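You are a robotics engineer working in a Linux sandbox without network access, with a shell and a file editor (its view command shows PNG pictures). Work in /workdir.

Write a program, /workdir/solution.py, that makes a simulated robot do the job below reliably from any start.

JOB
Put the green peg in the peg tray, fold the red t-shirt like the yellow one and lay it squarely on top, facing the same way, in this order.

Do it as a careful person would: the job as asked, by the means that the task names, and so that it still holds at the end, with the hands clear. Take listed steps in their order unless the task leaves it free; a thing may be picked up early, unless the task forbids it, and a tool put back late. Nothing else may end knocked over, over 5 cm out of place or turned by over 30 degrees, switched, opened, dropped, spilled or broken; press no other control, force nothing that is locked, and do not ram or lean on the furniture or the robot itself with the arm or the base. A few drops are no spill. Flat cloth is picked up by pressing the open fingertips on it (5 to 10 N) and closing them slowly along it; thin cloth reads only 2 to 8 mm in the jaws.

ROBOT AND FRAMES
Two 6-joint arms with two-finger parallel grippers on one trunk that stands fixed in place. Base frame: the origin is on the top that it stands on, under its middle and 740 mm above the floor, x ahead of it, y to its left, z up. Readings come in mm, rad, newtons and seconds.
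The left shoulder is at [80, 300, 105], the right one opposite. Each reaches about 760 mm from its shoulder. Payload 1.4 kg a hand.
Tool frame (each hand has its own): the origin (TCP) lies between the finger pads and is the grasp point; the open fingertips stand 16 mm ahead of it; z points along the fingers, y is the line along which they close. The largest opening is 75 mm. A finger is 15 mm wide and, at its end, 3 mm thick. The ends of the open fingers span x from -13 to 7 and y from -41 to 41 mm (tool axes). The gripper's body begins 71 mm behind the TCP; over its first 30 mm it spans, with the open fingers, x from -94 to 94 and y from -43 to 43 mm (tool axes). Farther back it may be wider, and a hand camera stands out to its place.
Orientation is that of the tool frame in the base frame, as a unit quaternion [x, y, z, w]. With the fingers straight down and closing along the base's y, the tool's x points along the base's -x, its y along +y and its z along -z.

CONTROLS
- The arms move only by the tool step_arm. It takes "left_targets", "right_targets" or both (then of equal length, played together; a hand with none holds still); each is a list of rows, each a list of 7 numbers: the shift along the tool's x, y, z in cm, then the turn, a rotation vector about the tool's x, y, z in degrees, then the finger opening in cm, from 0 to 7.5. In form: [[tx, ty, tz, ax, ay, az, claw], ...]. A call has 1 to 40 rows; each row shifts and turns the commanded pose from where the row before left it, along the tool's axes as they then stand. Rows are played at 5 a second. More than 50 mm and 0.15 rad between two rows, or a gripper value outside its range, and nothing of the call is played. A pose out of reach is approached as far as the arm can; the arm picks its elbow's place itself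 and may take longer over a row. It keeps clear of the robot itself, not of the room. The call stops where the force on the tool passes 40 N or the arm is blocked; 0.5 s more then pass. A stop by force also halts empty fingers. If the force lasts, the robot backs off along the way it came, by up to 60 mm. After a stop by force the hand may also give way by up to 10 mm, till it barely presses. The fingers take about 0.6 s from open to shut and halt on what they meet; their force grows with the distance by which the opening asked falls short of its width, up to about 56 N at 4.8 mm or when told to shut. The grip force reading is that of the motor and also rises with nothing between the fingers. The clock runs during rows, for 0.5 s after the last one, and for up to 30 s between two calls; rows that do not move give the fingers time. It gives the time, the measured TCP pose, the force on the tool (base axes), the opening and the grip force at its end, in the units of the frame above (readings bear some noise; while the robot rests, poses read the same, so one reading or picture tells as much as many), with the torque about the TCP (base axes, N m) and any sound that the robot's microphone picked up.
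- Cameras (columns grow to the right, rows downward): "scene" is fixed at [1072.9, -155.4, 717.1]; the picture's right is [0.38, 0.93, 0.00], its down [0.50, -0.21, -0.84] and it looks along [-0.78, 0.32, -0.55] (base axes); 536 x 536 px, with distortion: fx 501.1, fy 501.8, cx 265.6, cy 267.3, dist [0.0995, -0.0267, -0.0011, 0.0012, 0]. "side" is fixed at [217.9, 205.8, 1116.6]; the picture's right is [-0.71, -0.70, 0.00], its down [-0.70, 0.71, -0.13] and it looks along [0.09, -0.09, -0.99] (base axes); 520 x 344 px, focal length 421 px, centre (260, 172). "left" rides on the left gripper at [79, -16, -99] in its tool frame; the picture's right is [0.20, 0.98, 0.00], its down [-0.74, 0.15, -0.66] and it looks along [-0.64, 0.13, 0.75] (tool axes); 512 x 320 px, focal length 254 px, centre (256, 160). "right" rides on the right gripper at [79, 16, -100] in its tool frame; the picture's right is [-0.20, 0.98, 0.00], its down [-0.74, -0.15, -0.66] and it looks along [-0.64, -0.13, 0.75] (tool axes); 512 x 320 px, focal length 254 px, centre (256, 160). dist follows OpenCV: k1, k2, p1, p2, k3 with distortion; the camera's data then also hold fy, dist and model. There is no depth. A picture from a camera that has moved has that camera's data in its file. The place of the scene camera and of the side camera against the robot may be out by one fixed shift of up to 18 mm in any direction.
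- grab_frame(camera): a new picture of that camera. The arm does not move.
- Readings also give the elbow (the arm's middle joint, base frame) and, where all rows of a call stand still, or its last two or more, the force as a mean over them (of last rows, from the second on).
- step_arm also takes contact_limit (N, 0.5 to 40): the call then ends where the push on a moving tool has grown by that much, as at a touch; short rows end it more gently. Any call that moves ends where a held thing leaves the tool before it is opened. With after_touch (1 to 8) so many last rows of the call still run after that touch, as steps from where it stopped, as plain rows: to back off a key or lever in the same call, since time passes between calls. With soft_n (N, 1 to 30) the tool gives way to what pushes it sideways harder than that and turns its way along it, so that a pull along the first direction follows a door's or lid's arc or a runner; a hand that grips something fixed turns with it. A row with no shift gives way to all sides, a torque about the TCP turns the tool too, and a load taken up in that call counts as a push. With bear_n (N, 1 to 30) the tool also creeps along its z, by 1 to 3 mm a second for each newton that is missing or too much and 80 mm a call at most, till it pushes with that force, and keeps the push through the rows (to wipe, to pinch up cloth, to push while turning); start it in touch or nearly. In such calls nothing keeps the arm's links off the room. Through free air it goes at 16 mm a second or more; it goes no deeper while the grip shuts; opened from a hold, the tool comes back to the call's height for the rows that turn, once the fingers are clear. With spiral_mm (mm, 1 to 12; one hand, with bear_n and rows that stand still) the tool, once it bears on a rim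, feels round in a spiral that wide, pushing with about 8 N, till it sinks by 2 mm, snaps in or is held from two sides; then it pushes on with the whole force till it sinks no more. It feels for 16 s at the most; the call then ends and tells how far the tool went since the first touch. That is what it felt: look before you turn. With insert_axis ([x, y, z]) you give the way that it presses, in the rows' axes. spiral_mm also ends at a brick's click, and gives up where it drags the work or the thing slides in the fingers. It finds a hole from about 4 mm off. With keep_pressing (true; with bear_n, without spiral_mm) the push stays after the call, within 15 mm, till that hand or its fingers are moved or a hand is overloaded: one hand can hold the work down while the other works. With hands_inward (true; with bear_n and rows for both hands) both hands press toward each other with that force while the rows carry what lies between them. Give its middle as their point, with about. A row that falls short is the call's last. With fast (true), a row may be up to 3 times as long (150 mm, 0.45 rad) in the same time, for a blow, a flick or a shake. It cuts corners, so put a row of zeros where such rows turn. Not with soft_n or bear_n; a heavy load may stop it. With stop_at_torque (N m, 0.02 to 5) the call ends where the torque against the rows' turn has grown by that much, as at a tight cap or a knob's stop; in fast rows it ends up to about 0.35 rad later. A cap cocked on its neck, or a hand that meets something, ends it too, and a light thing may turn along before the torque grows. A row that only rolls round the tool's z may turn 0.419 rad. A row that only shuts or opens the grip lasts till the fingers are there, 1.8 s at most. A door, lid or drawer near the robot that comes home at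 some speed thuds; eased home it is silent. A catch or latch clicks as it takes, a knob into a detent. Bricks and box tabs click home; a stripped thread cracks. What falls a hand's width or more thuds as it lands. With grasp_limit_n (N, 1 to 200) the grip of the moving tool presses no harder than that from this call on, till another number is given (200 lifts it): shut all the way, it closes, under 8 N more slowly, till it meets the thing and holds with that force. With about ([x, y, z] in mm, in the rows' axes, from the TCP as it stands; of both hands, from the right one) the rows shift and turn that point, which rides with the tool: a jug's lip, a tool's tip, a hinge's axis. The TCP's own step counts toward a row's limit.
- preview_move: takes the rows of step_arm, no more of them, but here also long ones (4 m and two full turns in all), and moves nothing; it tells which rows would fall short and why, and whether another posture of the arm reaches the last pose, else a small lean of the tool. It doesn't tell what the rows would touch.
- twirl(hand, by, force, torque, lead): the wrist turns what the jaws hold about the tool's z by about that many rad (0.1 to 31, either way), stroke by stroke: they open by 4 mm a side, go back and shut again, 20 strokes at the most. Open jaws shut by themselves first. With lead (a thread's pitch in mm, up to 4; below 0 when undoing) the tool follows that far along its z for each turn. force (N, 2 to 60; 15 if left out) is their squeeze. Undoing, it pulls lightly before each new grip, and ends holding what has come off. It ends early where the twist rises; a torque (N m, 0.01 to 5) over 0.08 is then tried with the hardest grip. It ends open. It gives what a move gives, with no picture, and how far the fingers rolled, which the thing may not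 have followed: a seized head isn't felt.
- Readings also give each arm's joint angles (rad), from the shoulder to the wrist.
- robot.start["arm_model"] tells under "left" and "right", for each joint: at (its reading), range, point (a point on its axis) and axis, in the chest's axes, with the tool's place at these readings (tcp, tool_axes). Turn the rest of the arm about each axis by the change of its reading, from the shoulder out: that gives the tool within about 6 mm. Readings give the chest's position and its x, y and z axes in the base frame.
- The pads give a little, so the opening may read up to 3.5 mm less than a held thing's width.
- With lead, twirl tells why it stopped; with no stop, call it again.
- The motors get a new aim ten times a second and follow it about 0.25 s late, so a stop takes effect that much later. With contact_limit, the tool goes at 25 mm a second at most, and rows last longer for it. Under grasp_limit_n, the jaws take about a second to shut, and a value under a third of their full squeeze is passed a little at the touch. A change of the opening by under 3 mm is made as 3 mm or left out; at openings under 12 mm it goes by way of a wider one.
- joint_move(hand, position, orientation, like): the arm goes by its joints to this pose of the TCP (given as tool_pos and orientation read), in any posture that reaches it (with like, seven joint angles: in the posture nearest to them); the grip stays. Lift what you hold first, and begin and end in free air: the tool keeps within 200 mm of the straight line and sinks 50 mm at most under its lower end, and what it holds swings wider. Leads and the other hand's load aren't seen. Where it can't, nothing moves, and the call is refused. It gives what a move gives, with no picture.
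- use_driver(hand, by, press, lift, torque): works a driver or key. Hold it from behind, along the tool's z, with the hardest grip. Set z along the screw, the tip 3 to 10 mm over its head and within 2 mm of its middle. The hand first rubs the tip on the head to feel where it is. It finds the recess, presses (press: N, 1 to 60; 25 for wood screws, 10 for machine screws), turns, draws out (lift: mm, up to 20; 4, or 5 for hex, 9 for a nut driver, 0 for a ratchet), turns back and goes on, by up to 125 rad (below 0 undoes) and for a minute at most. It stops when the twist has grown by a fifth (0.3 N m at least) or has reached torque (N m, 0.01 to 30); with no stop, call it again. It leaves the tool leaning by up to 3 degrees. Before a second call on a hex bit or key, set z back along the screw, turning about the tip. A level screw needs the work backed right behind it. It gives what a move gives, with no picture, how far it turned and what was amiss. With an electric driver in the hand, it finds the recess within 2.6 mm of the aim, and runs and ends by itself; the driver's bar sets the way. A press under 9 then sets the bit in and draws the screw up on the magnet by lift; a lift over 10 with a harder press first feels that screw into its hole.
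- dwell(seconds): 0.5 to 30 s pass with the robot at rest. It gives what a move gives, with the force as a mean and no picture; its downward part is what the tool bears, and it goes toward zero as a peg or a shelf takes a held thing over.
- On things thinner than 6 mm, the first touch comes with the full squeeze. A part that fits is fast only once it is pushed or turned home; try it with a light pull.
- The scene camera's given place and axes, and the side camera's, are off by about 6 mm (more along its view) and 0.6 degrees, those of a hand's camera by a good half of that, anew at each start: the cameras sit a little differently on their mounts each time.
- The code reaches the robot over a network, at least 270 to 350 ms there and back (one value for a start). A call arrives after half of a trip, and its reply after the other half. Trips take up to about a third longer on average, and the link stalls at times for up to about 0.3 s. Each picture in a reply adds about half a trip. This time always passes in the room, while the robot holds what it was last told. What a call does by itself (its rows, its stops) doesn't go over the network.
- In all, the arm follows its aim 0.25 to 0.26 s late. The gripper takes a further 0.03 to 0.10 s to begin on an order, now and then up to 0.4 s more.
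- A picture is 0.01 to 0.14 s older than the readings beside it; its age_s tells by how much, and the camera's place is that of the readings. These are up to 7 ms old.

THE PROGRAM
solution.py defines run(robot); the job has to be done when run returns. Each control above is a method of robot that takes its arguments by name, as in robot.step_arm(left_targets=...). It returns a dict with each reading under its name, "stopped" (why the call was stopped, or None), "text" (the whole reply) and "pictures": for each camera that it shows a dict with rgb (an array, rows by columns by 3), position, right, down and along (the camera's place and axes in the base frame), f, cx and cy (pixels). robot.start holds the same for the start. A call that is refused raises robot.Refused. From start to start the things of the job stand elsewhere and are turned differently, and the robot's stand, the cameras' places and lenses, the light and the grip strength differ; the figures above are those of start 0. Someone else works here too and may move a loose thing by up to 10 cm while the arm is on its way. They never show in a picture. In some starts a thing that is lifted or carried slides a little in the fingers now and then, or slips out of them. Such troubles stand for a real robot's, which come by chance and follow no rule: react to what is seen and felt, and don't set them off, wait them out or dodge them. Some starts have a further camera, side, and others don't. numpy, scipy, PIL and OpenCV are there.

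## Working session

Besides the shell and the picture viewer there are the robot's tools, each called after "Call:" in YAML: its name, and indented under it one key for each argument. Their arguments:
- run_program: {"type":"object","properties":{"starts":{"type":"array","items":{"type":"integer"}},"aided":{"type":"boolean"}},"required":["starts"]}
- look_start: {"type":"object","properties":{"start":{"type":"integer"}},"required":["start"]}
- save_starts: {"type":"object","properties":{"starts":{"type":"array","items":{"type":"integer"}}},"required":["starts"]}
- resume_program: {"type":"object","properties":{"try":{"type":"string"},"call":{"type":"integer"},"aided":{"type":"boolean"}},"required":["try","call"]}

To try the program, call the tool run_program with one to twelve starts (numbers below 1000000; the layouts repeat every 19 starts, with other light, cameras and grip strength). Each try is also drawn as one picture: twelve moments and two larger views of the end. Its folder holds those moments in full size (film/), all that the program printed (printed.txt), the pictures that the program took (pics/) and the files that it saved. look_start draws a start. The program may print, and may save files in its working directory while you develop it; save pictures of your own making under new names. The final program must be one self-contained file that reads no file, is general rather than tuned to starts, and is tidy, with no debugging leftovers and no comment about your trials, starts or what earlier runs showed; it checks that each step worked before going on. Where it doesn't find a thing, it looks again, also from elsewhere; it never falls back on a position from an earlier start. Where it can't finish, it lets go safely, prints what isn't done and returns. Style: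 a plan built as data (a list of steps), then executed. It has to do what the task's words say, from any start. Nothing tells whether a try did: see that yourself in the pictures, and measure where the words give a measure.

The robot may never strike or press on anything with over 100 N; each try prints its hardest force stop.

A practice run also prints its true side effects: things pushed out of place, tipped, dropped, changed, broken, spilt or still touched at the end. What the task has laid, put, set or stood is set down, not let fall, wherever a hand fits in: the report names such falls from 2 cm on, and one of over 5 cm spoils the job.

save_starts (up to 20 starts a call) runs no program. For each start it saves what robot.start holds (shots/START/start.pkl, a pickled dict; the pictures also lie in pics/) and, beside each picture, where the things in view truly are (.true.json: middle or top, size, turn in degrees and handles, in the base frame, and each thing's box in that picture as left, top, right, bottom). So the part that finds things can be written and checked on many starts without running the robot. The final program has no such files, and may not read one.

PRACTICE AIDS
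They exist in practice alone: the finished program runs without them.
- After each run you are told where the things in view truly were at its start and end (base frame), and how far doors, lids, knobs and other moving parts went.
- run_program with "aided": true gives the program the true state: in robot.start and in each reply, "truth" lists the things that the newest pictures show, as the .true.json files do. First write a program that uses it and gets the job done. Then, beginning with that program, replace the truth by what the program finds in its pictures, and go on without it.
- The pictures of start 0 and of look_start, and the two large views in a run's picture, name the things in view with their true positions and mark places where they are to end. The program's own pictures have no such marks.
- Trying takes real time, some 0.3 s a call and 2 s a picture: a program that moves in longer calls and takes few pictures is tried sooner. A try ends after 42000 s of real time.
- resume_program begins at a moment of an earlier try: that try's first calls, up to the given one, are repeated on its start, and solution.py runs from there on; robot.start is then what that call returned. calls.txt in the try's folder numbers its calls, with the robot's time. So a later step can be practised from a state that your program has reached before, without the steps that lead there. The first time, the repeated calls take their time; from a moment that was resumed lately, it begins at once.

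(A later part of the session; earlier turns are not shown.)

```bash
cd /workdir; cat src/3_see.py src/4_work.py
```

```text
# ------------------------------------------------------------------------------------ vision

CELL, GRID_CORNER, GRID_SHAPE = 2.0, at(-230, -500), (390, 620)

# Colours as (least hue, greatest hue, least saturation), measured against the bare table.
HUES = {"red": (-35, 25, 0.27), "brown": (22, 62, 0.17), "yellow": (58, 100, 0.21), "green": (100, 178, 0.13),
        "blue": (190, 280, 0.17)}
TRAY_COLOURS = ("brown", "blue", "green")

# A rectangular thing: the middle of its top, the bearing of its length, and (length, width).
Box = namedtuple("Box", "centre angle size")


def cell_of(point):
    return np.round((point - GRID_CORNER)[..., :2] / CELL).astype(int)


def place_of(cells):
    return GRID_CORNER + CELL * np.asarray(cells, float) @ np.eye(2, 3)


GRID = place_of(np.dstack(np.indices(GRID_SHAPE)[::-1]))


def window(field, point, half):
    """The part of a map that lies within half cells of point; zero beyond the map."""
    column, row = cell_of(point)
    return cv2.warpAffine(field, np.float32([[1, 0, half - column], [0, 1, half - row]]), (2 * half + 1,) * 2)


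class View:
    """A picture, with what is needed to lay it out as a map of the table."""

    def __init__(self, camera, picture, arms, white=np.array([0.06, 0.16, 5.0]), shift=0.0):
        self.picture = picture
        self.position = TO_TABLE @ picture["position"] + shift
        self.axes = TO_TABLE @ np.column_stack([picture[name] for name in ("right", "down", "along")])
        logs = np.log(cv2.GaussianBlur(np.float32(picture["rgb"]), (0, 0), 0.7) + 4)
        self.tones = np.dstack([logs[..., 0] - logs[..., 1], logs[..., 1] - logs[..., 2], logs.mean(2)])
        self.clear = self.unhidden(camera, arms)
        self.white = self.table_tone(white)

    def pixels(self, points):
        x, y, depth = np.moveaxis((points - self.position) @ self.axes, -1, 0)
        x, y = x / np.maximum(depth, 1), y / np.maximum(depth, 1)
        if "dist" in self.picture:
            k1, k2, p1, p2, k3 = self.picture["dist"]
            square = np.minimum(x * x + y * y, 1.5)
            gain = 1 + square * (k1 + square * (k2 + square * k3))
            x, y = (x * gain + 2 * p1 * x * y + p2 * (square + 2 * x * x),
                    y * gain + 2 * p2 * x * y + p1 * (square + 2 * y * y))
        focal = self.picture["f"]
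        pixels = np.stack([self.picture["cx"] + focal * x, self.picture["cy"] + self.picture.get("fy", focal) * y], -1)
        return np.where(depth[..., None] > 1, np.clip(pixels - 0.5, -5000, 5000), -5000).astype(np.float32)

    def unhidden(self, camera, arms):
        """Which pixels the robot itself does not cover."""
        clear = np.ones(self.tones.shape[:2], np.uint8)
        balls = [(height * POLE, 45 if height < 40 else 16) for height in range(20, 900, 20)]
        for hand, joints in arms.posture().items():
            tip, axes = arms.pose(hand)
            if hand == camera:
                gap = arms.opening(hand) / 2
                solids = [[(x, side * y, z) for z, xs, ys in ((3, (-13, 13), (gap - 3, gap + 7)),
                                                              (-40, (-20, 22), (gap - 3, gap + 22)),
                                                              (-75, (-20, 22), (gap - 3, gap + 27)))
                           for x in xs for y in ys] for side in (-1, 1)]
                solids.append([(x, y, z) for x in (-60, 14) for y in (-52, 52) for z in (-70, -95)])
                for solid in solids:
                    cv2.fillConvexPoly(clear, cv2.convexHull(np.int32(self.pixels(tip + solid @ axes.T))), 0)
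            else:
                balls += list(zip(chain(hand, joints)[2][0], RADII))
                balls += [(tip + axes @ at(0, side * arms.opening(hand) / 2, -20), 20) for side in (-1, 1)]
            balls += [(FOOT[hand] + height * UP, 55) for height in (30, 100, 170)]
        rows, columns = np.indices(clear.shape)[:, 1::3, 1::3]
        rays = np.dstack([columns - self.picture["cx"], rows - self.picture["cy"], np.full(rows.shape, self.picture["f"])])
        rays = rays @ self.axes.T / np.linalg.norm(rays, axis=2, keepdims=True)
        centres, radii = (np.array(column) for column in zip(*balls))
        tangents = np.sqrt(np.maximum(1, ((centres - self.position) ** 2).sum(1) - (radii + 12) ** 2))
        free = np.uint8((rays @ (centres - self.position).T < tangents).all(2))
        return clear * cv2.resize(free, clear.shape[::-1], interpolation=cv2.INTER_NEAREST)

    def sample(self, height):
        """The tones on the level plane at height, and where they are known."""
        pixels = self.pixels(GRID + height * UP)
        return cv2.remap(self.tones, pixels, None, cv2.INTER_LINEAR), cv2.remap(self.clear, pixels, None, cv2.INTER_NEAREST)

    def table_tone(self, usual):
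        """The tone of the bare table, or the usual one where too little of it shows."""
        tones, known = self.sample(0)
        pale = tones[(known > 0) & (np.abs(tones[..., 0]) < 0.25) & (np.abs(tones[..., 1] - 0.12) < 0.32)
                     & (np.abs(GRID[..., 1] + 80) < 250)]
        return np.median(pale[pale[:, 2] >= np.median(pale[:, 2])], 0) if len(pale) > 400 else usual

    def map(self, colours, height):
        """Evidence for the colours on the plane at height: 1 where seen, -1 where not, 0 where unknown."""
        tones, known = self.sample(height)
        a, b, _ = np.moveaxis(tones - self.white, -1, 0)
        hue, saturation = (np.degrees(np.arctan2(b, a)) + 60) % 360 - 60, np.hypot(a, b)
        strength = np.max([saturation / least * ((hue > low) & (hue < high))
                           for low, high, least in map(HUES.get, colours)], 0)
        return np.float32(np.clip(4 * (strength - 1), -1, 1) * known)

    def front_edge(self):
        """How far inward the table's front edge lies: where the bare top ends."""
        tones, known = self.sample(0)
        a, b, light = np.moveaxis(tones - self.white, -1, 0)
        bare = known * np.where((np.hypot(a, b) < 0.1) & (light > -0.45), 1.0, -1.0)
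        rise = np.cumsum(bare[:, np.abs(GRID[0, :, 0] - 300) < 450].sum(1))
        sharpness = rise[20:] - 2 * rise[10:-10] + rise[:-20]
        return GRID[10 + sharpness[:GRID_SHAPE[0] // 3].argmax(), 0, 1] + CELL / 2


def agreement(field, pattern, slack):
    """The shift of pattern, from the middle of field, at which both agree best, and how well (-1 to 1)."""
    overlap = cv2.matchTemplate(np.abs(field), np.abs(pattern), cv2.TM_CCORR)
    scores = cv2.matchTemplate(field, pattern, cv2.TM_CCORR) / (overlap + 0.05 * np.abs(pattern).sum() + 1e-6)
    shifts = CELL * (np.dstack(np.indices(scores.shape)[::-1]) - len(scores) // 2)
    best = np.unravel_index((scores - 0.02 * (shifts ** 2).sum(2) / slack ** 2).argmax(), scores.shape)
    return at(*shifts[best]), float(scores[best])


def fit_shape(field, corners, centre, angles, reach, slack=60.0, margin=12.0):
    """Where near centre, and at which of the angles, a polygon best matches a map; and how well."""
    half = int((np.linalg.norm(corners, axis=1).max() + margin) / CELL) + 2
    part, best = window(field, centre, half + int(reach / CELL)), None
    for angle in angles:
        inside = np.zeros((2 * half + 1,) * 2, np.uint8)
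        cv2.fillPoly(inside, [np.int32(16 * (corners @ turned(angle)[:2, :2].T / CELL + half))], 1, shift=4)
        depth = ndimage.distance_transform_edt(inside) * CELL
        around = ndimage.distance_transform_edt(1 - inside) * CELL <= margin
        pattern = np.where(inside, np.where(depth <= margin, 1.0, 0.15), -1.0 * around)
        shift, score = agreement(part, np.float32(pattern), slack)
        if best is None or score > best[2]:
            best = (place_of(cell_of(centre)) + shift + centre[2] * UP, angle, score)
    return best


def corners_of(size):
    return np.array([[1, 1], [-1, 1], [-1, -1], [1, -1]]) * np.divide(size, 2)


def blobs(field, least_area):
    """The outlines of the patches in a map, largest first; hidden cells count as the nearest known ones."""
    gap, nearest = ndimage.distance_transform_edt(field == 0, return_indices=True)
    mask = np.uint8((field[tuple(nearest)] > 0) & (gap < 25))
    mask = cv2.morphologyEx(cv2.morphologyEx(mask, cv2.MORPH_CLOSE, np.ones((3, 3))), cv2.MORPH_OPEN, np.ones((3, 3)))
    contours = sorted(cv2.findContours(mask, cv2.RETR_EXTERNAL, cv2.CHAIN_APPROX_NONE)[0], key=cv2.contourArea, reverse=True)
    return [evenly(place_of(contour[:, 0])) for contour in contours if cv2.contourArea(contour) * CELL ** 2 >= least_area]


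def evenly(outline):
    """The closed outline, smoothed, with one point to a millimetre; it runs clockwise."""
    outline = ndimage.uniform_filter1d(outline, 3, axis=0, mode="wrap")
    arcs = np.concatenate([[0], np.cumsum(np.linalg.norm(outline - np.roll(outline, -1, 0), axis=1))])
    return np.column_stack([np.interp(np.arange(arcs[-1]), arcs[:-1], column, period=arcs[-1]) for column in outline.T])


def stretch(outline, point, start, end):
    """The part of an outline from start to end millimetres on from point, which count clockwise."""
    nearest = np.linalg.norm(outline - point, axis=1).argmin()
    return outline[(nearest + np.arange(start, end, np.sign(end - start))) % len(outline)]


def line_through(points):
    """A point on the line that most of the points lie on, and its direction from the first to the last."""
    dx, dy, x, y = cv2.fitLine(np.float32(points[:, :2]), cv2.DIST_L1, 0, 0.01, 0.01).ravel()
    return at(x, y), at(dx, dy) * np.sign(at(dx, dy) @ (points[-1] - points[0]) or 1)


def crossing(outline, point, direction):
    """Where the line from point in a direction last leaves an outline."""
    aside = np.abs((outline - point) @ left_of(direction))
    return point + direction * ((outline[aside < aside.min() + 3] - point) @ direction).max()


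def box_round(outline, height=0.0):
    centre, size, degrees = cv2.minAreaRect(np.float32(outline[:, :2]))
    angle = math.radians(degrees) + (math.pi / 2 if size[1] > size[0] else 0)
    return Box(at(*centre, height), wrapped(angle, math.pi), (max(size), min(size)))


def farthest(outline, direction):
    """The end of an outline in a direction."""
    extent = outline @ unit(direction)
    ends = outline[extent > extent.max() - 3]
    return ends[np.linalg.norm(ends - outline[extent.argmax()], axis=1) < 25].mean(0)


def inward_at(outline, point, radius=45):
    """The direction from a point on an outline into the shape."""
    near = stretch(outline, point, -radius, radius)
    return unit(6 * left_of(unit(near[0] - near[-1])) + near.mean(0) - point)


# ------------------------------------------------------------------------- looking and taking

HOVER, PRESS = 42.0, 6.0
PEG_TOP, TRAY_TOP, PILE_TOP, PILE_RIM = 16.0, 30.0, 42.0, 33.0

# Where the fingers go down: their middle, the line along which they close, their opening, how far the hand moves
# while they close, so that one finger can stay where it is, the way they should point, and the tool axes found for it.
Pinch = namedtuple("Pinch", "point closing opening sweep pointing axes", defaults=(np.zeros(3), -UP, None))

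# A place for each hand, with the turn since the pinch and the way the fingers point.  With a hinge, the hand may
# only swing about that line of the cloth.
Station = namedtuple("Station", "places turn pointing hinge", defaults=(0.0, -UP, None))


def attitude(closing, pointing):
    tilt = np.cross(-UP, unit(pointing))
    upright = np.column_stack([left_of(closing), closing, -UP])
    return Rotation.from_rotvec(unit(tilt) * math.asin(min(1.0, length(tilt)))).as_matrix() @ upright


def goal_at(station, hand, pinch, miss):
    turn = turned(station.turn)
    wishes = list(zip(np.eye(3), attitude(turn @ pinch.closing, station.pointing).T, (1, 1, 1.5)))
    if station.hinge is not None:
        wishes.append((station.hinge @ pinch.axes, turn @ station.hinge, 3))
    return Goal(station.places[hand] + miss, wishes)


class Bench:
    """The robot at its table: looks at it, and takes hold of things where the hand cameras see them."""

    def __init__(self, robot):
        self.robot, self.arms = robot, Arms(robot)
        self.whites = {camera: View(camera, picture, self.arms).white
                       for camera, picture in robot.start["pictures"].items()}
        self.offset, self.views, self.edge = np.zeros(3), [], None
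        self.misses = {hand: np.zeros(3) for hand in HANDS}
        self.pinches, self.posture, self.pending = {}, {}, []

    def grab(self, camera):
        picture = self.robot.grab_frame(camera=camera)["pictures"][camera]
        view = View(camera, picture, self.arms, self.whites[camera], self.offset * (camera == "side"))
        self.whites[camera] = view.white
        return view

    def look(self):
        self.arms.park()
        self.views = [self.grab("side")]
        self.edge = self.views[0].front_edge()

    def map(self, colours, height, views=None):
        """The map from the first of the views that sees each cell; only what is on the table counts."""
        field = np.zeros(GRID_SHAPE, np.float32)
        for view in views or self.views:
            field = np.where(field == 0, view.map(colours, height), field)
        return np.where(GRID[..., 1] < self.edge - (20 if views else 0), np.float32(0 if views else -1), field)

    def find_box(self, colours, height, sizes):
        """The patch of these colours whose length and width lie within sizes."""
        field = self.map(colours, height)
        for outline in blobs(field, 0.5 * sizes[0][0] * sizes[1][0]):
            box = box_round(outline, height)
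            if all(low <= side <= high for side, (low, high) in zip(box.size, sizes)):
                centre, angle, _ = fit_shape(field, corners_of(box.size), box.centre,
                                             box.angle + np.radians(np.arange(-6, 7, 1.5)), 10)
                return Box(centre, angle, box.size)
        raise Setback("nothing %s of the right size is in view" % colours[0])

    def find_again(self, view, colours, box, slack=25.0):
        """The box as a hand camera sees it from close by."""
        centre, angle, score = fit_shape(self.map(colours, box.centre[2], [view]), corners_of(box.size), box.centre,
                                         box.angle + np.radians(np.arange(-12, 13, 2)), 50, slack)
        if score < 0.5:
            raise Setback("the %s thing is not where it was" % colours[0])
        return Box(centre, angle, box.size)

    def cloth(self, height=3.0):
        outlines = blobs(self.map(["red"], height), 8000)
        if not outlines:
            raise Setback("the red t-shirt is not in view")
        return outlines[0]

    def miss(self, hand, point, height, colour="red"):
        """How far from its place in the overview the hand's camera sees the cloth around point."""
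        half, reach, view = 70, 22, self.grab(hand)
        known = CELL * np.round(self.misses[hand] / CELL)
        seen = window(self.map([colour], height, [view]), point + known, half)
        spread = cv2.getGaussianKernel(2 * half + 1, 50 / CELL)
        shift, score = agreement(window(self.map([colour], height), point, half + reach),
                                 np.float32(seen * (spread @ spread.T)), 18.0)
        if score < 0.6:
            raise Setback("the cloth is not where it was")
        ray = point - view.position
        doubt = 1 / (1 + (1.3 * ray[2] / length(ray * FLAT)) ** 4)
        return known - shift + doubt * (shift @ unit(ray * FLAT)) * unit(ray * FLAT)

    def stance(self, pinches, route=()):
        """The posture for the pinches, and the pinches with the hands the way round that also suits the route."""
        arms, options, best = self.arms, [], None
        for hand, pinch in pinches.items():
            goals = [gripping(pinch.point, side * pinch.closing, pinch.pointing) for side in (1, -1)]
            options.append([(hand, goal, solve_afresh(hand, goal, arms.boxes)[0][hand]) for goal in goals])
        stations = [station for leg in route for station in leg.postures][1::2]
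        for choice in itertools.product(*options):
            goals = {hand: goal for hand, goal, _ in choice}
            posture = arms.through({hand: joints for hand, _, joints in choice}, [goals])[0][0]
            (posture,), cost = arms.through(posture, [goals])
            chosen = {hand: pinch._replace(closing=goals[hand].wishes[0][1], axes=pose_of(hand, posture[hand])[1])
                      for hand, pinch in pinches.items()}
            cost += 0.1 * sum(joints[5] ** 2 for joints in posture.values())
            if stations and (best is None or cost < best[0]):
                cost += 2 * arms.through(posture, [{hand: goal_at(one, hand, pinch, 0) for hand, pinch in chosen.items()}
                                                   for one in stations])[1]
            if best is None or cost < best[0]:
                best = cost, posture, chosen
        return best[1:]

    def line_up(self, posture, opening, height, colour="red"):
        """Hover over the posture's places and find by how much each hand has to shift to be over them."""
        arms, points = self.arms, {hand: pose_of(hand, joints)[0] for hand, joints in posture.items()}
        arms.travel(arms.shifted(posture, {hand: self.misses[hand] + HOVER * UP for hand in posture}), opening)
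        self.misses.update({hand: self.miss(hand, point, height, colour) for hand, point in points.items()})
        return arms.shifted(posture, self.misses)

    def settle(self, posture, opening):
        """Bring the fingertips to just over the posture, correcting for where the joints come to rest."""
        arms = self.arms
        for height in (30, 20):
            arms.move([Leg([arms.shifted(posture, height * UP)], opening, 12)], learn=True)
            if all(length((arms.pose(hand)[0] - pose_of(hand, joints)[0]) * FLAT) < 3 for hand, joints in posture.items()):
                break

    def take(self, pinches, route, height=3.0):
        """Pinch the cloth so that it can be led along the route."""
        arms, opening = self.arms, max(pinch.opening for pinch in pinches.values())
        posture, self.pinches = self.stance(pinches, route)
        posture = self.line_up(posture, opening, height)
        closed = arms.shifted(posture, {hand: pinch.sweep for hand, pinch in pinches.items()})
        self.settle(posture, opening)
        arms.move([Leg([arms.shifted(posture, 8 * UP)], opening, 14), Leg([posture], opening, 9),
                   Leg([pressing(posture, PRESS - 1)], opening, 16), Leg([pressing(arms.shifted(closed, -5 * UP), PRESS - 1)], 0, rows=4)])
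        if min(map(arms.opening, pinches)) < HOLDING:
            raise Setback("the fingers closed on nothing")
        self.posture = closed
        self.pending = [Leg([arms.shifted(closed, 10 * UP)], 0)]

    def lead(self, route):
        """Take the hands along the route's stations."""
        legs, self.pending = self.pending, []
        for leg in route:
            stations = [{hand: goal_at(station, hand, pinch, self.misses[hand]) for hand, pinch in self.pinches.items()}
                        for station in leg.postures]
            legs.append(leg._replace(postures=self.arms.through(self.posture, stations)[0]))
            self.posture = legs[-1].postures[-1]
        self.arms.move(legs, most=WATCHED_ROWS)
        if route[-1].opening == 0 and min(map(self.arms.opening, self.pinches)) < HOLDING:
            raise Setback("the cloth slipped from the fingers")

    def release(self, last, brush=np.zeros(3), opening=40):
        """Open the fingers at the last station, moving along brush, and lift them away."""
        middle = sum(last.places.values()) / len(last.places)

        def moved(shift, apart=0):
            return [last._replace(places={hand: place + shift + unit(place - middle) * max(0, apart - length(place - middle))
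                                          for hand, place in last.places.items()})]

        self.lead([Leg(moved(0.4 * brush + UP), opening, rows=2), Leg(moved(brush + 14 * UP), opening, 25),
                   Leg(moved(1.2 * brush + 45 * UP) + moved(1.3 * brush + 100 * UP, 120), opening)])

    def carry(self, pinches, route, brush=np.zeros(3), opening=40, height=3.0):
        self.take(pinches, route, height)
        self.lead(route)
        self.release(route[-1].postures[-1], brush, opening)

    def let_go(self):
        """Open the hands where they are, low enough that nothing falls, and clear them."""
        arms = self.arms
        posture = arms.posture()
        arms.move([Leg([arms.shifted(posture, 2 * UP)], 40, rows=3), Leg([arms.raised(posture)], 40, 30)])
```

```bash
cd /workdir; cat src/dbg.py dev/r15.py dev/fake2.py dev/last.py dev/rep.py dev/ed.py; cat src/mk.sh
```

```text
# ======================= development only =======================
import builtins, time, traceback, pickle
np.set_printoptions(precision=1, suppress=True, linewidth=200)
def log(*a):
    with open('log.txt', 'a') as f: builtins.print(*a, file=f)
PEGS=[(252,-82),(206,-194),(263,-172),(315,-24),(235,-58),(181,-95),(191,-144),(225,153),(117,15),(317,-69),(196,-209),(171,18),(165,81),(273,-64),(156,-32),(247,-120),(233,-151),(59,-107),(191,6)]
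DBG = dict(tag='', t0=time.time(), truth={}, n=0)
def layout(robot):
    p = [t for t in robot.start['truth'] if t['name'] == 'green peg'][0]['centre']
    return int(np.argmin([math.hypot(p[0] - a, p[1] - b) for a, b in PEGS]))
def wrap(cls, name, after=None, before=None):
    inner = getattr(cls, name)
    def outer(self, *a, **k):
        if before: before(self, *a, **k)
        r = None
        try:
            r = inner(self, *a, **k); return r
        finally:
            if after: after(self, r, *a, **k)
    setattr(cls, name, outer)
def after_play(s, r, paths, **k):
    r = s.reading; DBG['n'] += 1
    extra = [l[:200] for l in r['text'].split('\n') if l and not l.startswith(('left_', 'right_', 'chest', 'clock', 'left joints', 'right joints'))]
    log(f"[{r['clock']:.1f}s real {time.time()-DBG['t0']:.0f}] {DBG['tag']} rows {len(next(iter(paths.values())))}", (r['stopped'] or '')[:150], extra or '')
def after_move(s, r, legs, **k):
    for h, q in legs[-1].postures[-1].items():
        p, R = s.pose(h); p1, R1 = pose_of(h, q)
        log('    ', h, 'at', p, 'err', p - p1, 'jerr', np.degrees(joints_for(h, p, R) - q), 'tilt', round(math.degrees(math.acos(min(1, -R[2, 2])))), 'open', s.opening(h), 'F', np.array(s.reading[h + '_wrist_force']))
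wrap(Arms, 'play', after_play); wrap(Arms, 'move', after_move)
def tt(p): return (TO_TABLE @ p).round().astype(int).tolist()
def grab(self, camera):
    shift = self.offset * (camera == "side")
    r = self.robot.grab_frame(camera=camera); DBG['n'] += 1
    for t in r.get('truth', []):
        if 'centre' in t: DBG['truth'][t['name']] = t
    t = DBG['truth'].get('red t-shirt')
    if t and camera == 'side':
        log('   truth', [tt(p) for p in t['own_corners']], 'neck', tt(t['neck']), 'open', t['lies_open'], 'top', t['top_z'], {k: v for k, v in t.items() if k not in ('name', 'centre', 'corners', 'own_corners', 'neck', 'lies_open', 'top_z', 'box')} or '')
    with open('snaps.txt', 'a') as f: builtins.print(repr((DBG['tag'], (camera,), DBG['truth'])), file=f)
    with open('states.pkl', 'ab') as f: pickle.dump((DBG['tag'], camera, DBG['n'], {k: v for k, v in self.arms.reading.items() if k != 'pictures'}, shift, self.whites, self.edge), f)
    view = View(camera, r['pictures'][camera], self.arms, self.whites[camera], shift); self.whites[camera] = view.white
    return view
if 'Bench' in globals():
    Bench.grab = grab
    wrap(Bench, 'miss', lambda s, r, hand, point, *a: log('   miss', hand, point, '->', r))
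    wrap(Bench, 'find_box', lambda s, r, c, *a: log('   box', c, r))
    wrap(Bench, 'find_again', lambda s, r, v, c, box, *a: log('   again', c, r and (r.centre - box.centre, round(math.degrees(r.angle - box.angle)))))
    wrap(Bench, 'look', lambda s, r: s.grab('scene') if DBG['tag'] in DBG.get('scene', ()) else None)
    wrap(Bench, 'take', before=lambda s, pinches, *a, **k: log('   pinch', {h: (p.point, round(math.degrees(bearing(p.closing)))) for h, p in pinches.items()}))
def drive(robot, plan, job=None):
    job = job or Job(robot)
    for step in plan:
        DBG['tag'] = step.__name__
        for attempt in range(3):
            log('==', step.__name__, attempt, 'call', DBG['n'])
            try:
                step(job); break
            except Setback as e:
                log('   SETBACK', e)
                try: job.let_go(); job.look()
                except Setback as e2: log('   SETBACK in let_go', e2); return job
                if 'slipped' in str(e) or 'left the tool' in str(e): return job
            except Exception:
                log(traceback.format_exc()); return job
        else: return job
    return job
def after_through(s, r, posture, stations, idle=None):
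    if idle is not None: return
    for q, st in zip(r[0], stations):
        for h in q:
            e = length(pose_of(h, q[h])[0] - st[h].tip)
            if e > 2: log('   SHORT', DBG['tag'], h, st[h].tip, round(e))
    ws = [(q['left'], st['left'].wishes[3]) for q, st in zip(r[0], stations) if 'left' in st and len(st['left'].wishes) > 3]
    if ws: log('   hinge off/tilt', [(round(math.degrees(math.acos(min(1, pose_of('left', q)[1] @ w[0] @ w[1])))), round(math.degrees(math.acos(-pose_of('left', q)[1][2, 2])))) for q, w in ws])
def after_stance(s, r, pinches, *a):
    for h, q in r[0].items():
        R = pose_of(h, q)[1]; tilt = math.degrees(math.acos(min(1, -R[2, 2]))); off = math.degrees(math.acos(min(1, R[:, 1] @ r[1][h].closing))); slant = math.degrees(math.asin(R[2, 1]))
        if tilt > 30 or off > 10 or abs(slant) > 2: log('   STANCE', DBG['tag'], h, pinches[h].point, 'tilt', round(tilt), 'off', round(off), 'slant', round(slant, 1))
wrap(Arms, 'through', after_through); wrap(Bench, 'stance', after_stance)
ORDER=[0,1,2,4,5,7,8,9,12,13,15,17]
wrap(Job,'find_pile',lambda s,r,*a: log('   pile',s.pile.centre,round(math.degrees(s.pile.angle)),'true',[(tt(DBG['truth'][n]['centre']),DBG['truth'][n]['yaw']+45) for n in ('folded yellow t-shirt','folded blue t-shirt') if n in DBG['truth']]))
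Job.find_neck=lambda s: (TO_TABLE@DBG['truth']['red t-shirt']['neck'])*FLAT
def run(robot):
    n=layout(robot); k=ORDER.index(n) if n in ORDER else n
    VAR.update(apex=(140,165,150)[k%3], high=(155,155,175)[k%3], side=(46,56)[k//3%2], force=(7,10)[k//6%2])
    DBG['scene']=('fold_in_half','lay_on_pile','return_pile')
    log('VARIANT',n,VAR); drive(robot,PLAN)
"""dry run: kinematic stand-in with drawn maps. python3 dev/fake2.py [-v] starts"""
import sys,pickle,json,glob,os,numpy as np,importlib.util,time,math,cv2
from scipy.spatial.transform import Rotation as Rot
sys.path.insert(0,'/workdir/dev')
from col import truth
def loadsol():
    spec=importlib.util.spec_from_file_location('sol','/workdir/solution.py'); S=importlib.util.module_from_spec(spec); spec.loader.exec_module(S); return S
HALF=[(0,15),(60,-5),(148,35),(243,115),(190,198),(148,178),(148,413)]
def shirt(stage,job):
    if stage in ('put_peg','make_room'): return None
    e=job.edge
    def st(pts,o,deg):
        up=S.toward(math.radians(deg)); return [S.at(*o)-t*up+s*S.left_of(up) for s,t in pts]
    other=[(-s,t) for s,t in HALF[::-1]]; inner=[(0,15),(60,-5),(93,10),(84,413)]; o2=(min(job.room-70,455)+35,0)
    d=np.clip(job.room-280,200,230)-215; b=np.clip(job.room-400,100,140); deg=-15 if e>-350 else -8
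    hb=S.at(b-15,e+335)+413*S.toward(math.radians(deg))-148*S.left_of(S.toward(math.radians(deg)))
    B=st([(225,140),(190,198),(148,178),(148,413)]+other[:-1],hb[:2]+S.at(0,0 if S.VAR['strip'] else min(305,-45-e)-312)[:2],deg)
    vs=min(-112-(175-2*22)/2,e+165); vo=min(-112-126,e+165)
    U=st([(0,15),(60,-5),(93,10),(88,214),(-88,214),(-93,10),(-60,-5)],(300,vs),0) if S.VAR['strip'] else st([(0,15),(60,-5),(148,35),(190,20),(200,120),(148,178),(148,214),(-148,214),(-148,178),(-200,120),(-190,20),(-148,35),(-60,-5)],(300,vo),0)
    return {'bare_side':[(65+d,-100),(370+d,-28),(372+d,-80),(345+d,-92),(470+d,-280),(300+d,-420),(150+d,-420),(80+d,-280),(0+d,-280)],
      'fold_sides':B if job.arms.opening('left')>10 else st(inner+other,(o2[0]-5,e+322),4.6),
      'fold_in_half':st(inner+[(-s,t) for s,t in inner[::-1]],(o2[0],e+150),4.6) if S.VAR['strip'] else B,'fetch_pile':U,'lay_on_pile':U}.get(stage)
class Fake:
    class Refused(Exception): pass
    def __init__(s,n):
        s.start=pickle.load(open(f'/workdir/shots/{n}/start.pkl','rb')); s.T=truth(n)
        s.start['truth']=list(s.T.values()); s.r=dict(s.start); s.r['text']=''; s.warn={}
    def say(s,*a):
        key=(S.DBG['tag'],a[0],a[1])
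        if key not in s.warn: s.warn[key]=1; S.log('WARN',S.DBG['tag'],*a)
    def step_arm(s,**k):
        r=dict(s.r); P={}
        for h in S.HANDS:
            if h+'_targets' in k:
                p=np.array(r[h+'_tool_pos']);R=Rot.from_quat(r[h+'_orientation']).as_matrix(); rows=k[h+'_targets']; assert 0<len(rows)<=40; P[h]=[]
                for row in rows:
                    m=3 if k.get('fast') else 1
                    assert np.linalg.norm(row[:3])<=5*m and np.radians(np.linalg.norm(row[3:6]))<=0.15*m and 0<=row[6]<=7.5,row
                    p=p+R@np.array(row[:3])*10; R=R@Rot.from_rotvec(np.radians(row[3:6])).as_matrix()
                    A=S.TO_TABLE@R; tip=S.TO_TABLE@p+A@S.TIP; q=S.joints_for(h,tip,A); P[h].append(q); t,_,b=S.chain(h,q); b=b[0]
                    if min((q-S.LOW).min(),(S.HIGH-q).min())<0.012 or S.length(t[0]-tip)>1: s.say('LIMIT',h,tip,np.degrees(q))
                    c=(np.linalg.norm(np.cross(b,S.POLE),axis=1)-S.RADII).min()
                    if c<52: s.say('POLE',h,tip,round(c))
                    if S.length((tip-S.FOOT[h])[:2])<195 and tip[2]<200: s.say('OWN',h,tip)
                r[h+'_tool_pos']=p.tolist(); r[h+'_orientation']=Rot.from_matrix(R).as_quat().tolist(); r[h+'_opening']=max(16 if S.DBG['tag']=='put_peg' else 3,row[6]*10)
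        for h in S.HANDS:
            if h not in P:
                A=S.TO_TABLE@Rot.from_quat(r[h+'_orientation']).as_matrix(); P[h]=[S.joints_for(h,S.TO_TABLE@r[h+'_tool_pos']+A@S.TIP,A)]*len(rows)
        a,b=(S.chain(h,np.array(P[h]))[2] for h in S.HANDS); G=np.linalg.norm(a[:,:,None]-b[:,None],axis=3)-S.RADII[:,None]-S.RADII; c=G.min(); i=np.unravel_index(G.argmin(),G.shape)
        if c<24: s.say('CLOSE',S.DBG['n'],round(c),'row,ballL,ballR',[int(x) for x in i],'of',len(rows),[S.chain(h,P[h][i[0]])[0][0] for h in S.HANDS])
        r['clock']+=0.85+0.2*len(rows); s.r=r; return r
    def grab_frame(s,camera): return s.start
    def dwell(s,seconds): return s.r
def patch(f):
    def draw(pts):
        m=np.full(S.GRID_SHAPE,-1,np.float32); cv2.fillPoly(m,[S.cell_of(np.array([S.at(*p[:2]) for p in pts]))],1); return m
    def rect(n):
        t=f.T[n]; return S.TO_TABLE@t['centre']+S.corners_of(t['size'][:2])@S.turned(math.radians(t['yaw']-45))[:,:2].T
    def mp(job,colours,height,views=None):
        c=colours[0]
        if c=='red':
            pts=shirt(S.DBG['tag'],job)
            if pts is None:
                t=f.T['red t-shirt']; oc=np.array(t['own_corners']); A=S.unit((S.TO_TABLE@(oc[3]-oc[2]))*S.FLAT)
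                pts=[S.TO_TABLE@t['centre']+a*A+b*S.left_of(A) for a,b in [(-154,35),(-90,-60),(-20,-110),(50,-50),(117,0),(112,30),(0,90),(-100,75)]]
        elif c=='yellow' and hasattr(f,'pile'): pts=f.pile+S.corners_of((189,229))@S.turned(0.05)[:,:2].T
        else: pts=rect({'green':'green peg','brown':'peg tray','yellow':'folded yellow t-shirt'}[c])
        return np.where(S.GRID[...,1]<job.edge,np.float32(-1),draw(pts))
    S.Bench.map=mp
    def moved(job,r,start,end,*a,**k): f.pile=job.pile.centre+(end-start)-S.unit(end-start)*(15 if a[1] else 35)
    S.wrap(S.Job,'stroke',moved)
    if hasattr(S.Job,'find_neck'): S.Job.find_neck=lambda j: S.at(290,min(-112-126,j.edge+165))
    S.View.front_edge=lambda v: -332. if (S.TO_TABLE@f.T['folded yellow t-shirt']['centre'])[1]>-190 else -382.
if __name__=='__main__':
    os.makedirs('/tmp/fk',exist_ok=True); os.chdir('/tmp/fk')
    for n in [int(a) for a in sys.argv[1:] if a.isdigit()]:
        for x in glob.glob('*'): os.remove(x)
        S=loadsol(); t=time.time(); f=Fake(n); patch(f); S.run(f); print('start',n,'cpu',round(time.time()-t,1),'clock',round(f.r['clock'],1))
        print(''.join(l[:200].rstrip()+'\n' for l in open('log.txt') if '-v' in sys.argv or not l.startswith(('     ','   truth','   box','   again','   miss','   pinch','[','==','VAR'))),end='')
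"""python3 dev/last.py RUN tag,tag starts [kw]: last side map of each tag, one row a start"""
import sys,glob,cv2,numpy as np
sys.path.insert(0,'/workdir/dev')
from show import *
run,tags=sys.argv[1:3]; rest=sys.argv[3:]; only=[a for a in rest if a.isdigit()]; kw=dict(res=2.0,u0=-40,u1=580,v0=-420,v1=80); kw.update((a.split('=')[0],float(a.split('=')[1])) for a in rest if '=' in a); cols=int(kw.pop('cols',0)); ims=[]; tags=tags.split(',')
for d in sorted(glob.glob(f'/workdir/runs/{run}_start*'),key=lambda d:int(d.split('start')[1].split('_')[0])):
    s=d.split('start')[1]
    if only and s not in only: continue
    sn=snaps(d)
    for tag in tags:
        hit=[x for x in sn if x[0]==tag and 'side' in x[1]]
        if hit:
            im,px=uvmap(load(hit[-1][1]['side']),**kw); t=hit[-1][2].get('red t-shirt')
            if t:
                for k,p in enumerate(t['own_corners']+[t['neck']]): cv2.putText(im,'0123n'[k],tuple(np.add(px(p@U,p@V),(-4,4)).tolist()),0,0.4,(0,255,0),1)
            cv2.putText(im,s+' '+tag,(5,15),0,0.5,(0,255,255),1); ims.append(im)
        elif len(tags)>1 and ims: ims.append(np.zeros_like(ims[-1]))
cv2.imwrite('/workdir/dev/o.png',mont(ims,cols or (len(tags) if len(tags)>2 else 4)))
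"""rebuild the Views of a run: states(run,start) -> [(tag,cam,n,reading,picture,shift,whites,edge,truth)]"""
import sys,pickle,glob,numpy as np,cv2,math
sys.path.insert(0,'/workdir/dev')
from vt import S,R,paint
from show import snaps,load
from mont import mont
def states(run,s):
    d=f'/workdir/runs/{run}_start{s}'; out=[]; f=open(d+'/states.pkl','rb')
    for tag,got,truth in snaps(d):
        try: t,cam,n,reading,shift,whites,edge=pickle.load(f)[:7]
        except EOFError: break
        out.append(dict(tag=t,cam=cam,n=n,reading=reading,pic=load(got[cam]),shift=shift,whites=whites,edge=edge,truth=truth,file=got[cam]))
    return out
def view(x,own=False): return S.View(x['cam'],x['pic'],S.Arms(R(x['reading'])),x['whites'][x['cam']],x['shift'])
def sub(f,a,b,n=1):
    f='/workdir/src/'+f if '/' not in f else f
    s=open(f).read(); assert a in s,(f,a); open(f,'w').write(s.replace(a,b) if n==0 else s.replace(a,b,n))
def block(f,start,end,new):
    """replace from start up to (not including) end"""
    f='/workdir/src/'+f if '/' not in f else f
    s=open(f).read(); i=s.index(start); j=s.index(end,i+1) if end else len(s); open(f,'w').write(s[:i]+new+s[j:])
#!/bin/sh
cd /workdir; cat src/[0-9]_*.py "$@" > solution.py
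```

View /workdir/start0/pics/000_scene.png

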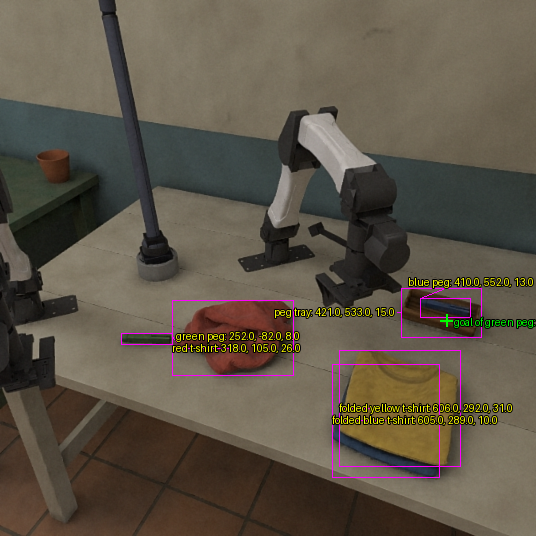

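```bash
cd /workdir; python3 dev/last.py 015 open_heap,bare_side,fold_in_half,lay_on_pile 0 1 2 4 5 res=1.8 && cp dev/o.png dev/o1.png; python3 dev/last.py 015 open_heap,bare_side,fold_in_half,lay_on_pile 8 9 12 13 15 17 res=1.8 && cp dev/o.png dev/o2.png; ls runs | tail -30; ls runs/015_start0 runs/015_start0/pics | head -80
```

```text
013_start3
013_start4
013_start5
013_start7
013_start8
013_start9
014_start0
014_start1
014_start12
014_start13
014_start15
014_start16
014_start2
014_start4
014_start5
014_start7
014_start8
014_start9
015_start0
015_start1
015_start12
015_start13
015_start15
015_start17
015_start2
015_start4
015_start5
015_start7
015_start8
015_start9
runs/015_start0:
calls.txt
film
film.png
log.txt
pics
printed.txt
snaps.txt
solution.py
states.pkl

runs/015_start0/pics:
000_left.json
000_left.png
000_right.json
000_right.png
000_scene.json
000_scene.png
000_side.json
000_side.png
002_side.json
002_side.png
005_left.json
005_left.png
012_left.json
012_left.png
019_side.json
019_side.png
022_right.json
022_right.png
023_left.json
023_left.png
036_side.json
036_side.png
039_right.json
039_right.png
040_left.json
040_left.png
052_side.json
052_side.png
055_left.json
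055_left.png
056_right.json
056_right.png
067_side.json
067_side.png
068_scene.json
068_scene.png
076_side.json
076_side.png
078_right.json
078_right.png
079_left.json
079_left.png
084_right.json
084_right.png
085_left.json
085_left.png
093_scene.json
093_scene.png
095_scene.json
095_scene.png
096_side.json
096_side.png
098_scene.json
098_scene.png
101_side.json
101_side.png
102_scene.json
102_scene.png
109_side.json
109_side.png
110_scene.json
110_scene.png
```

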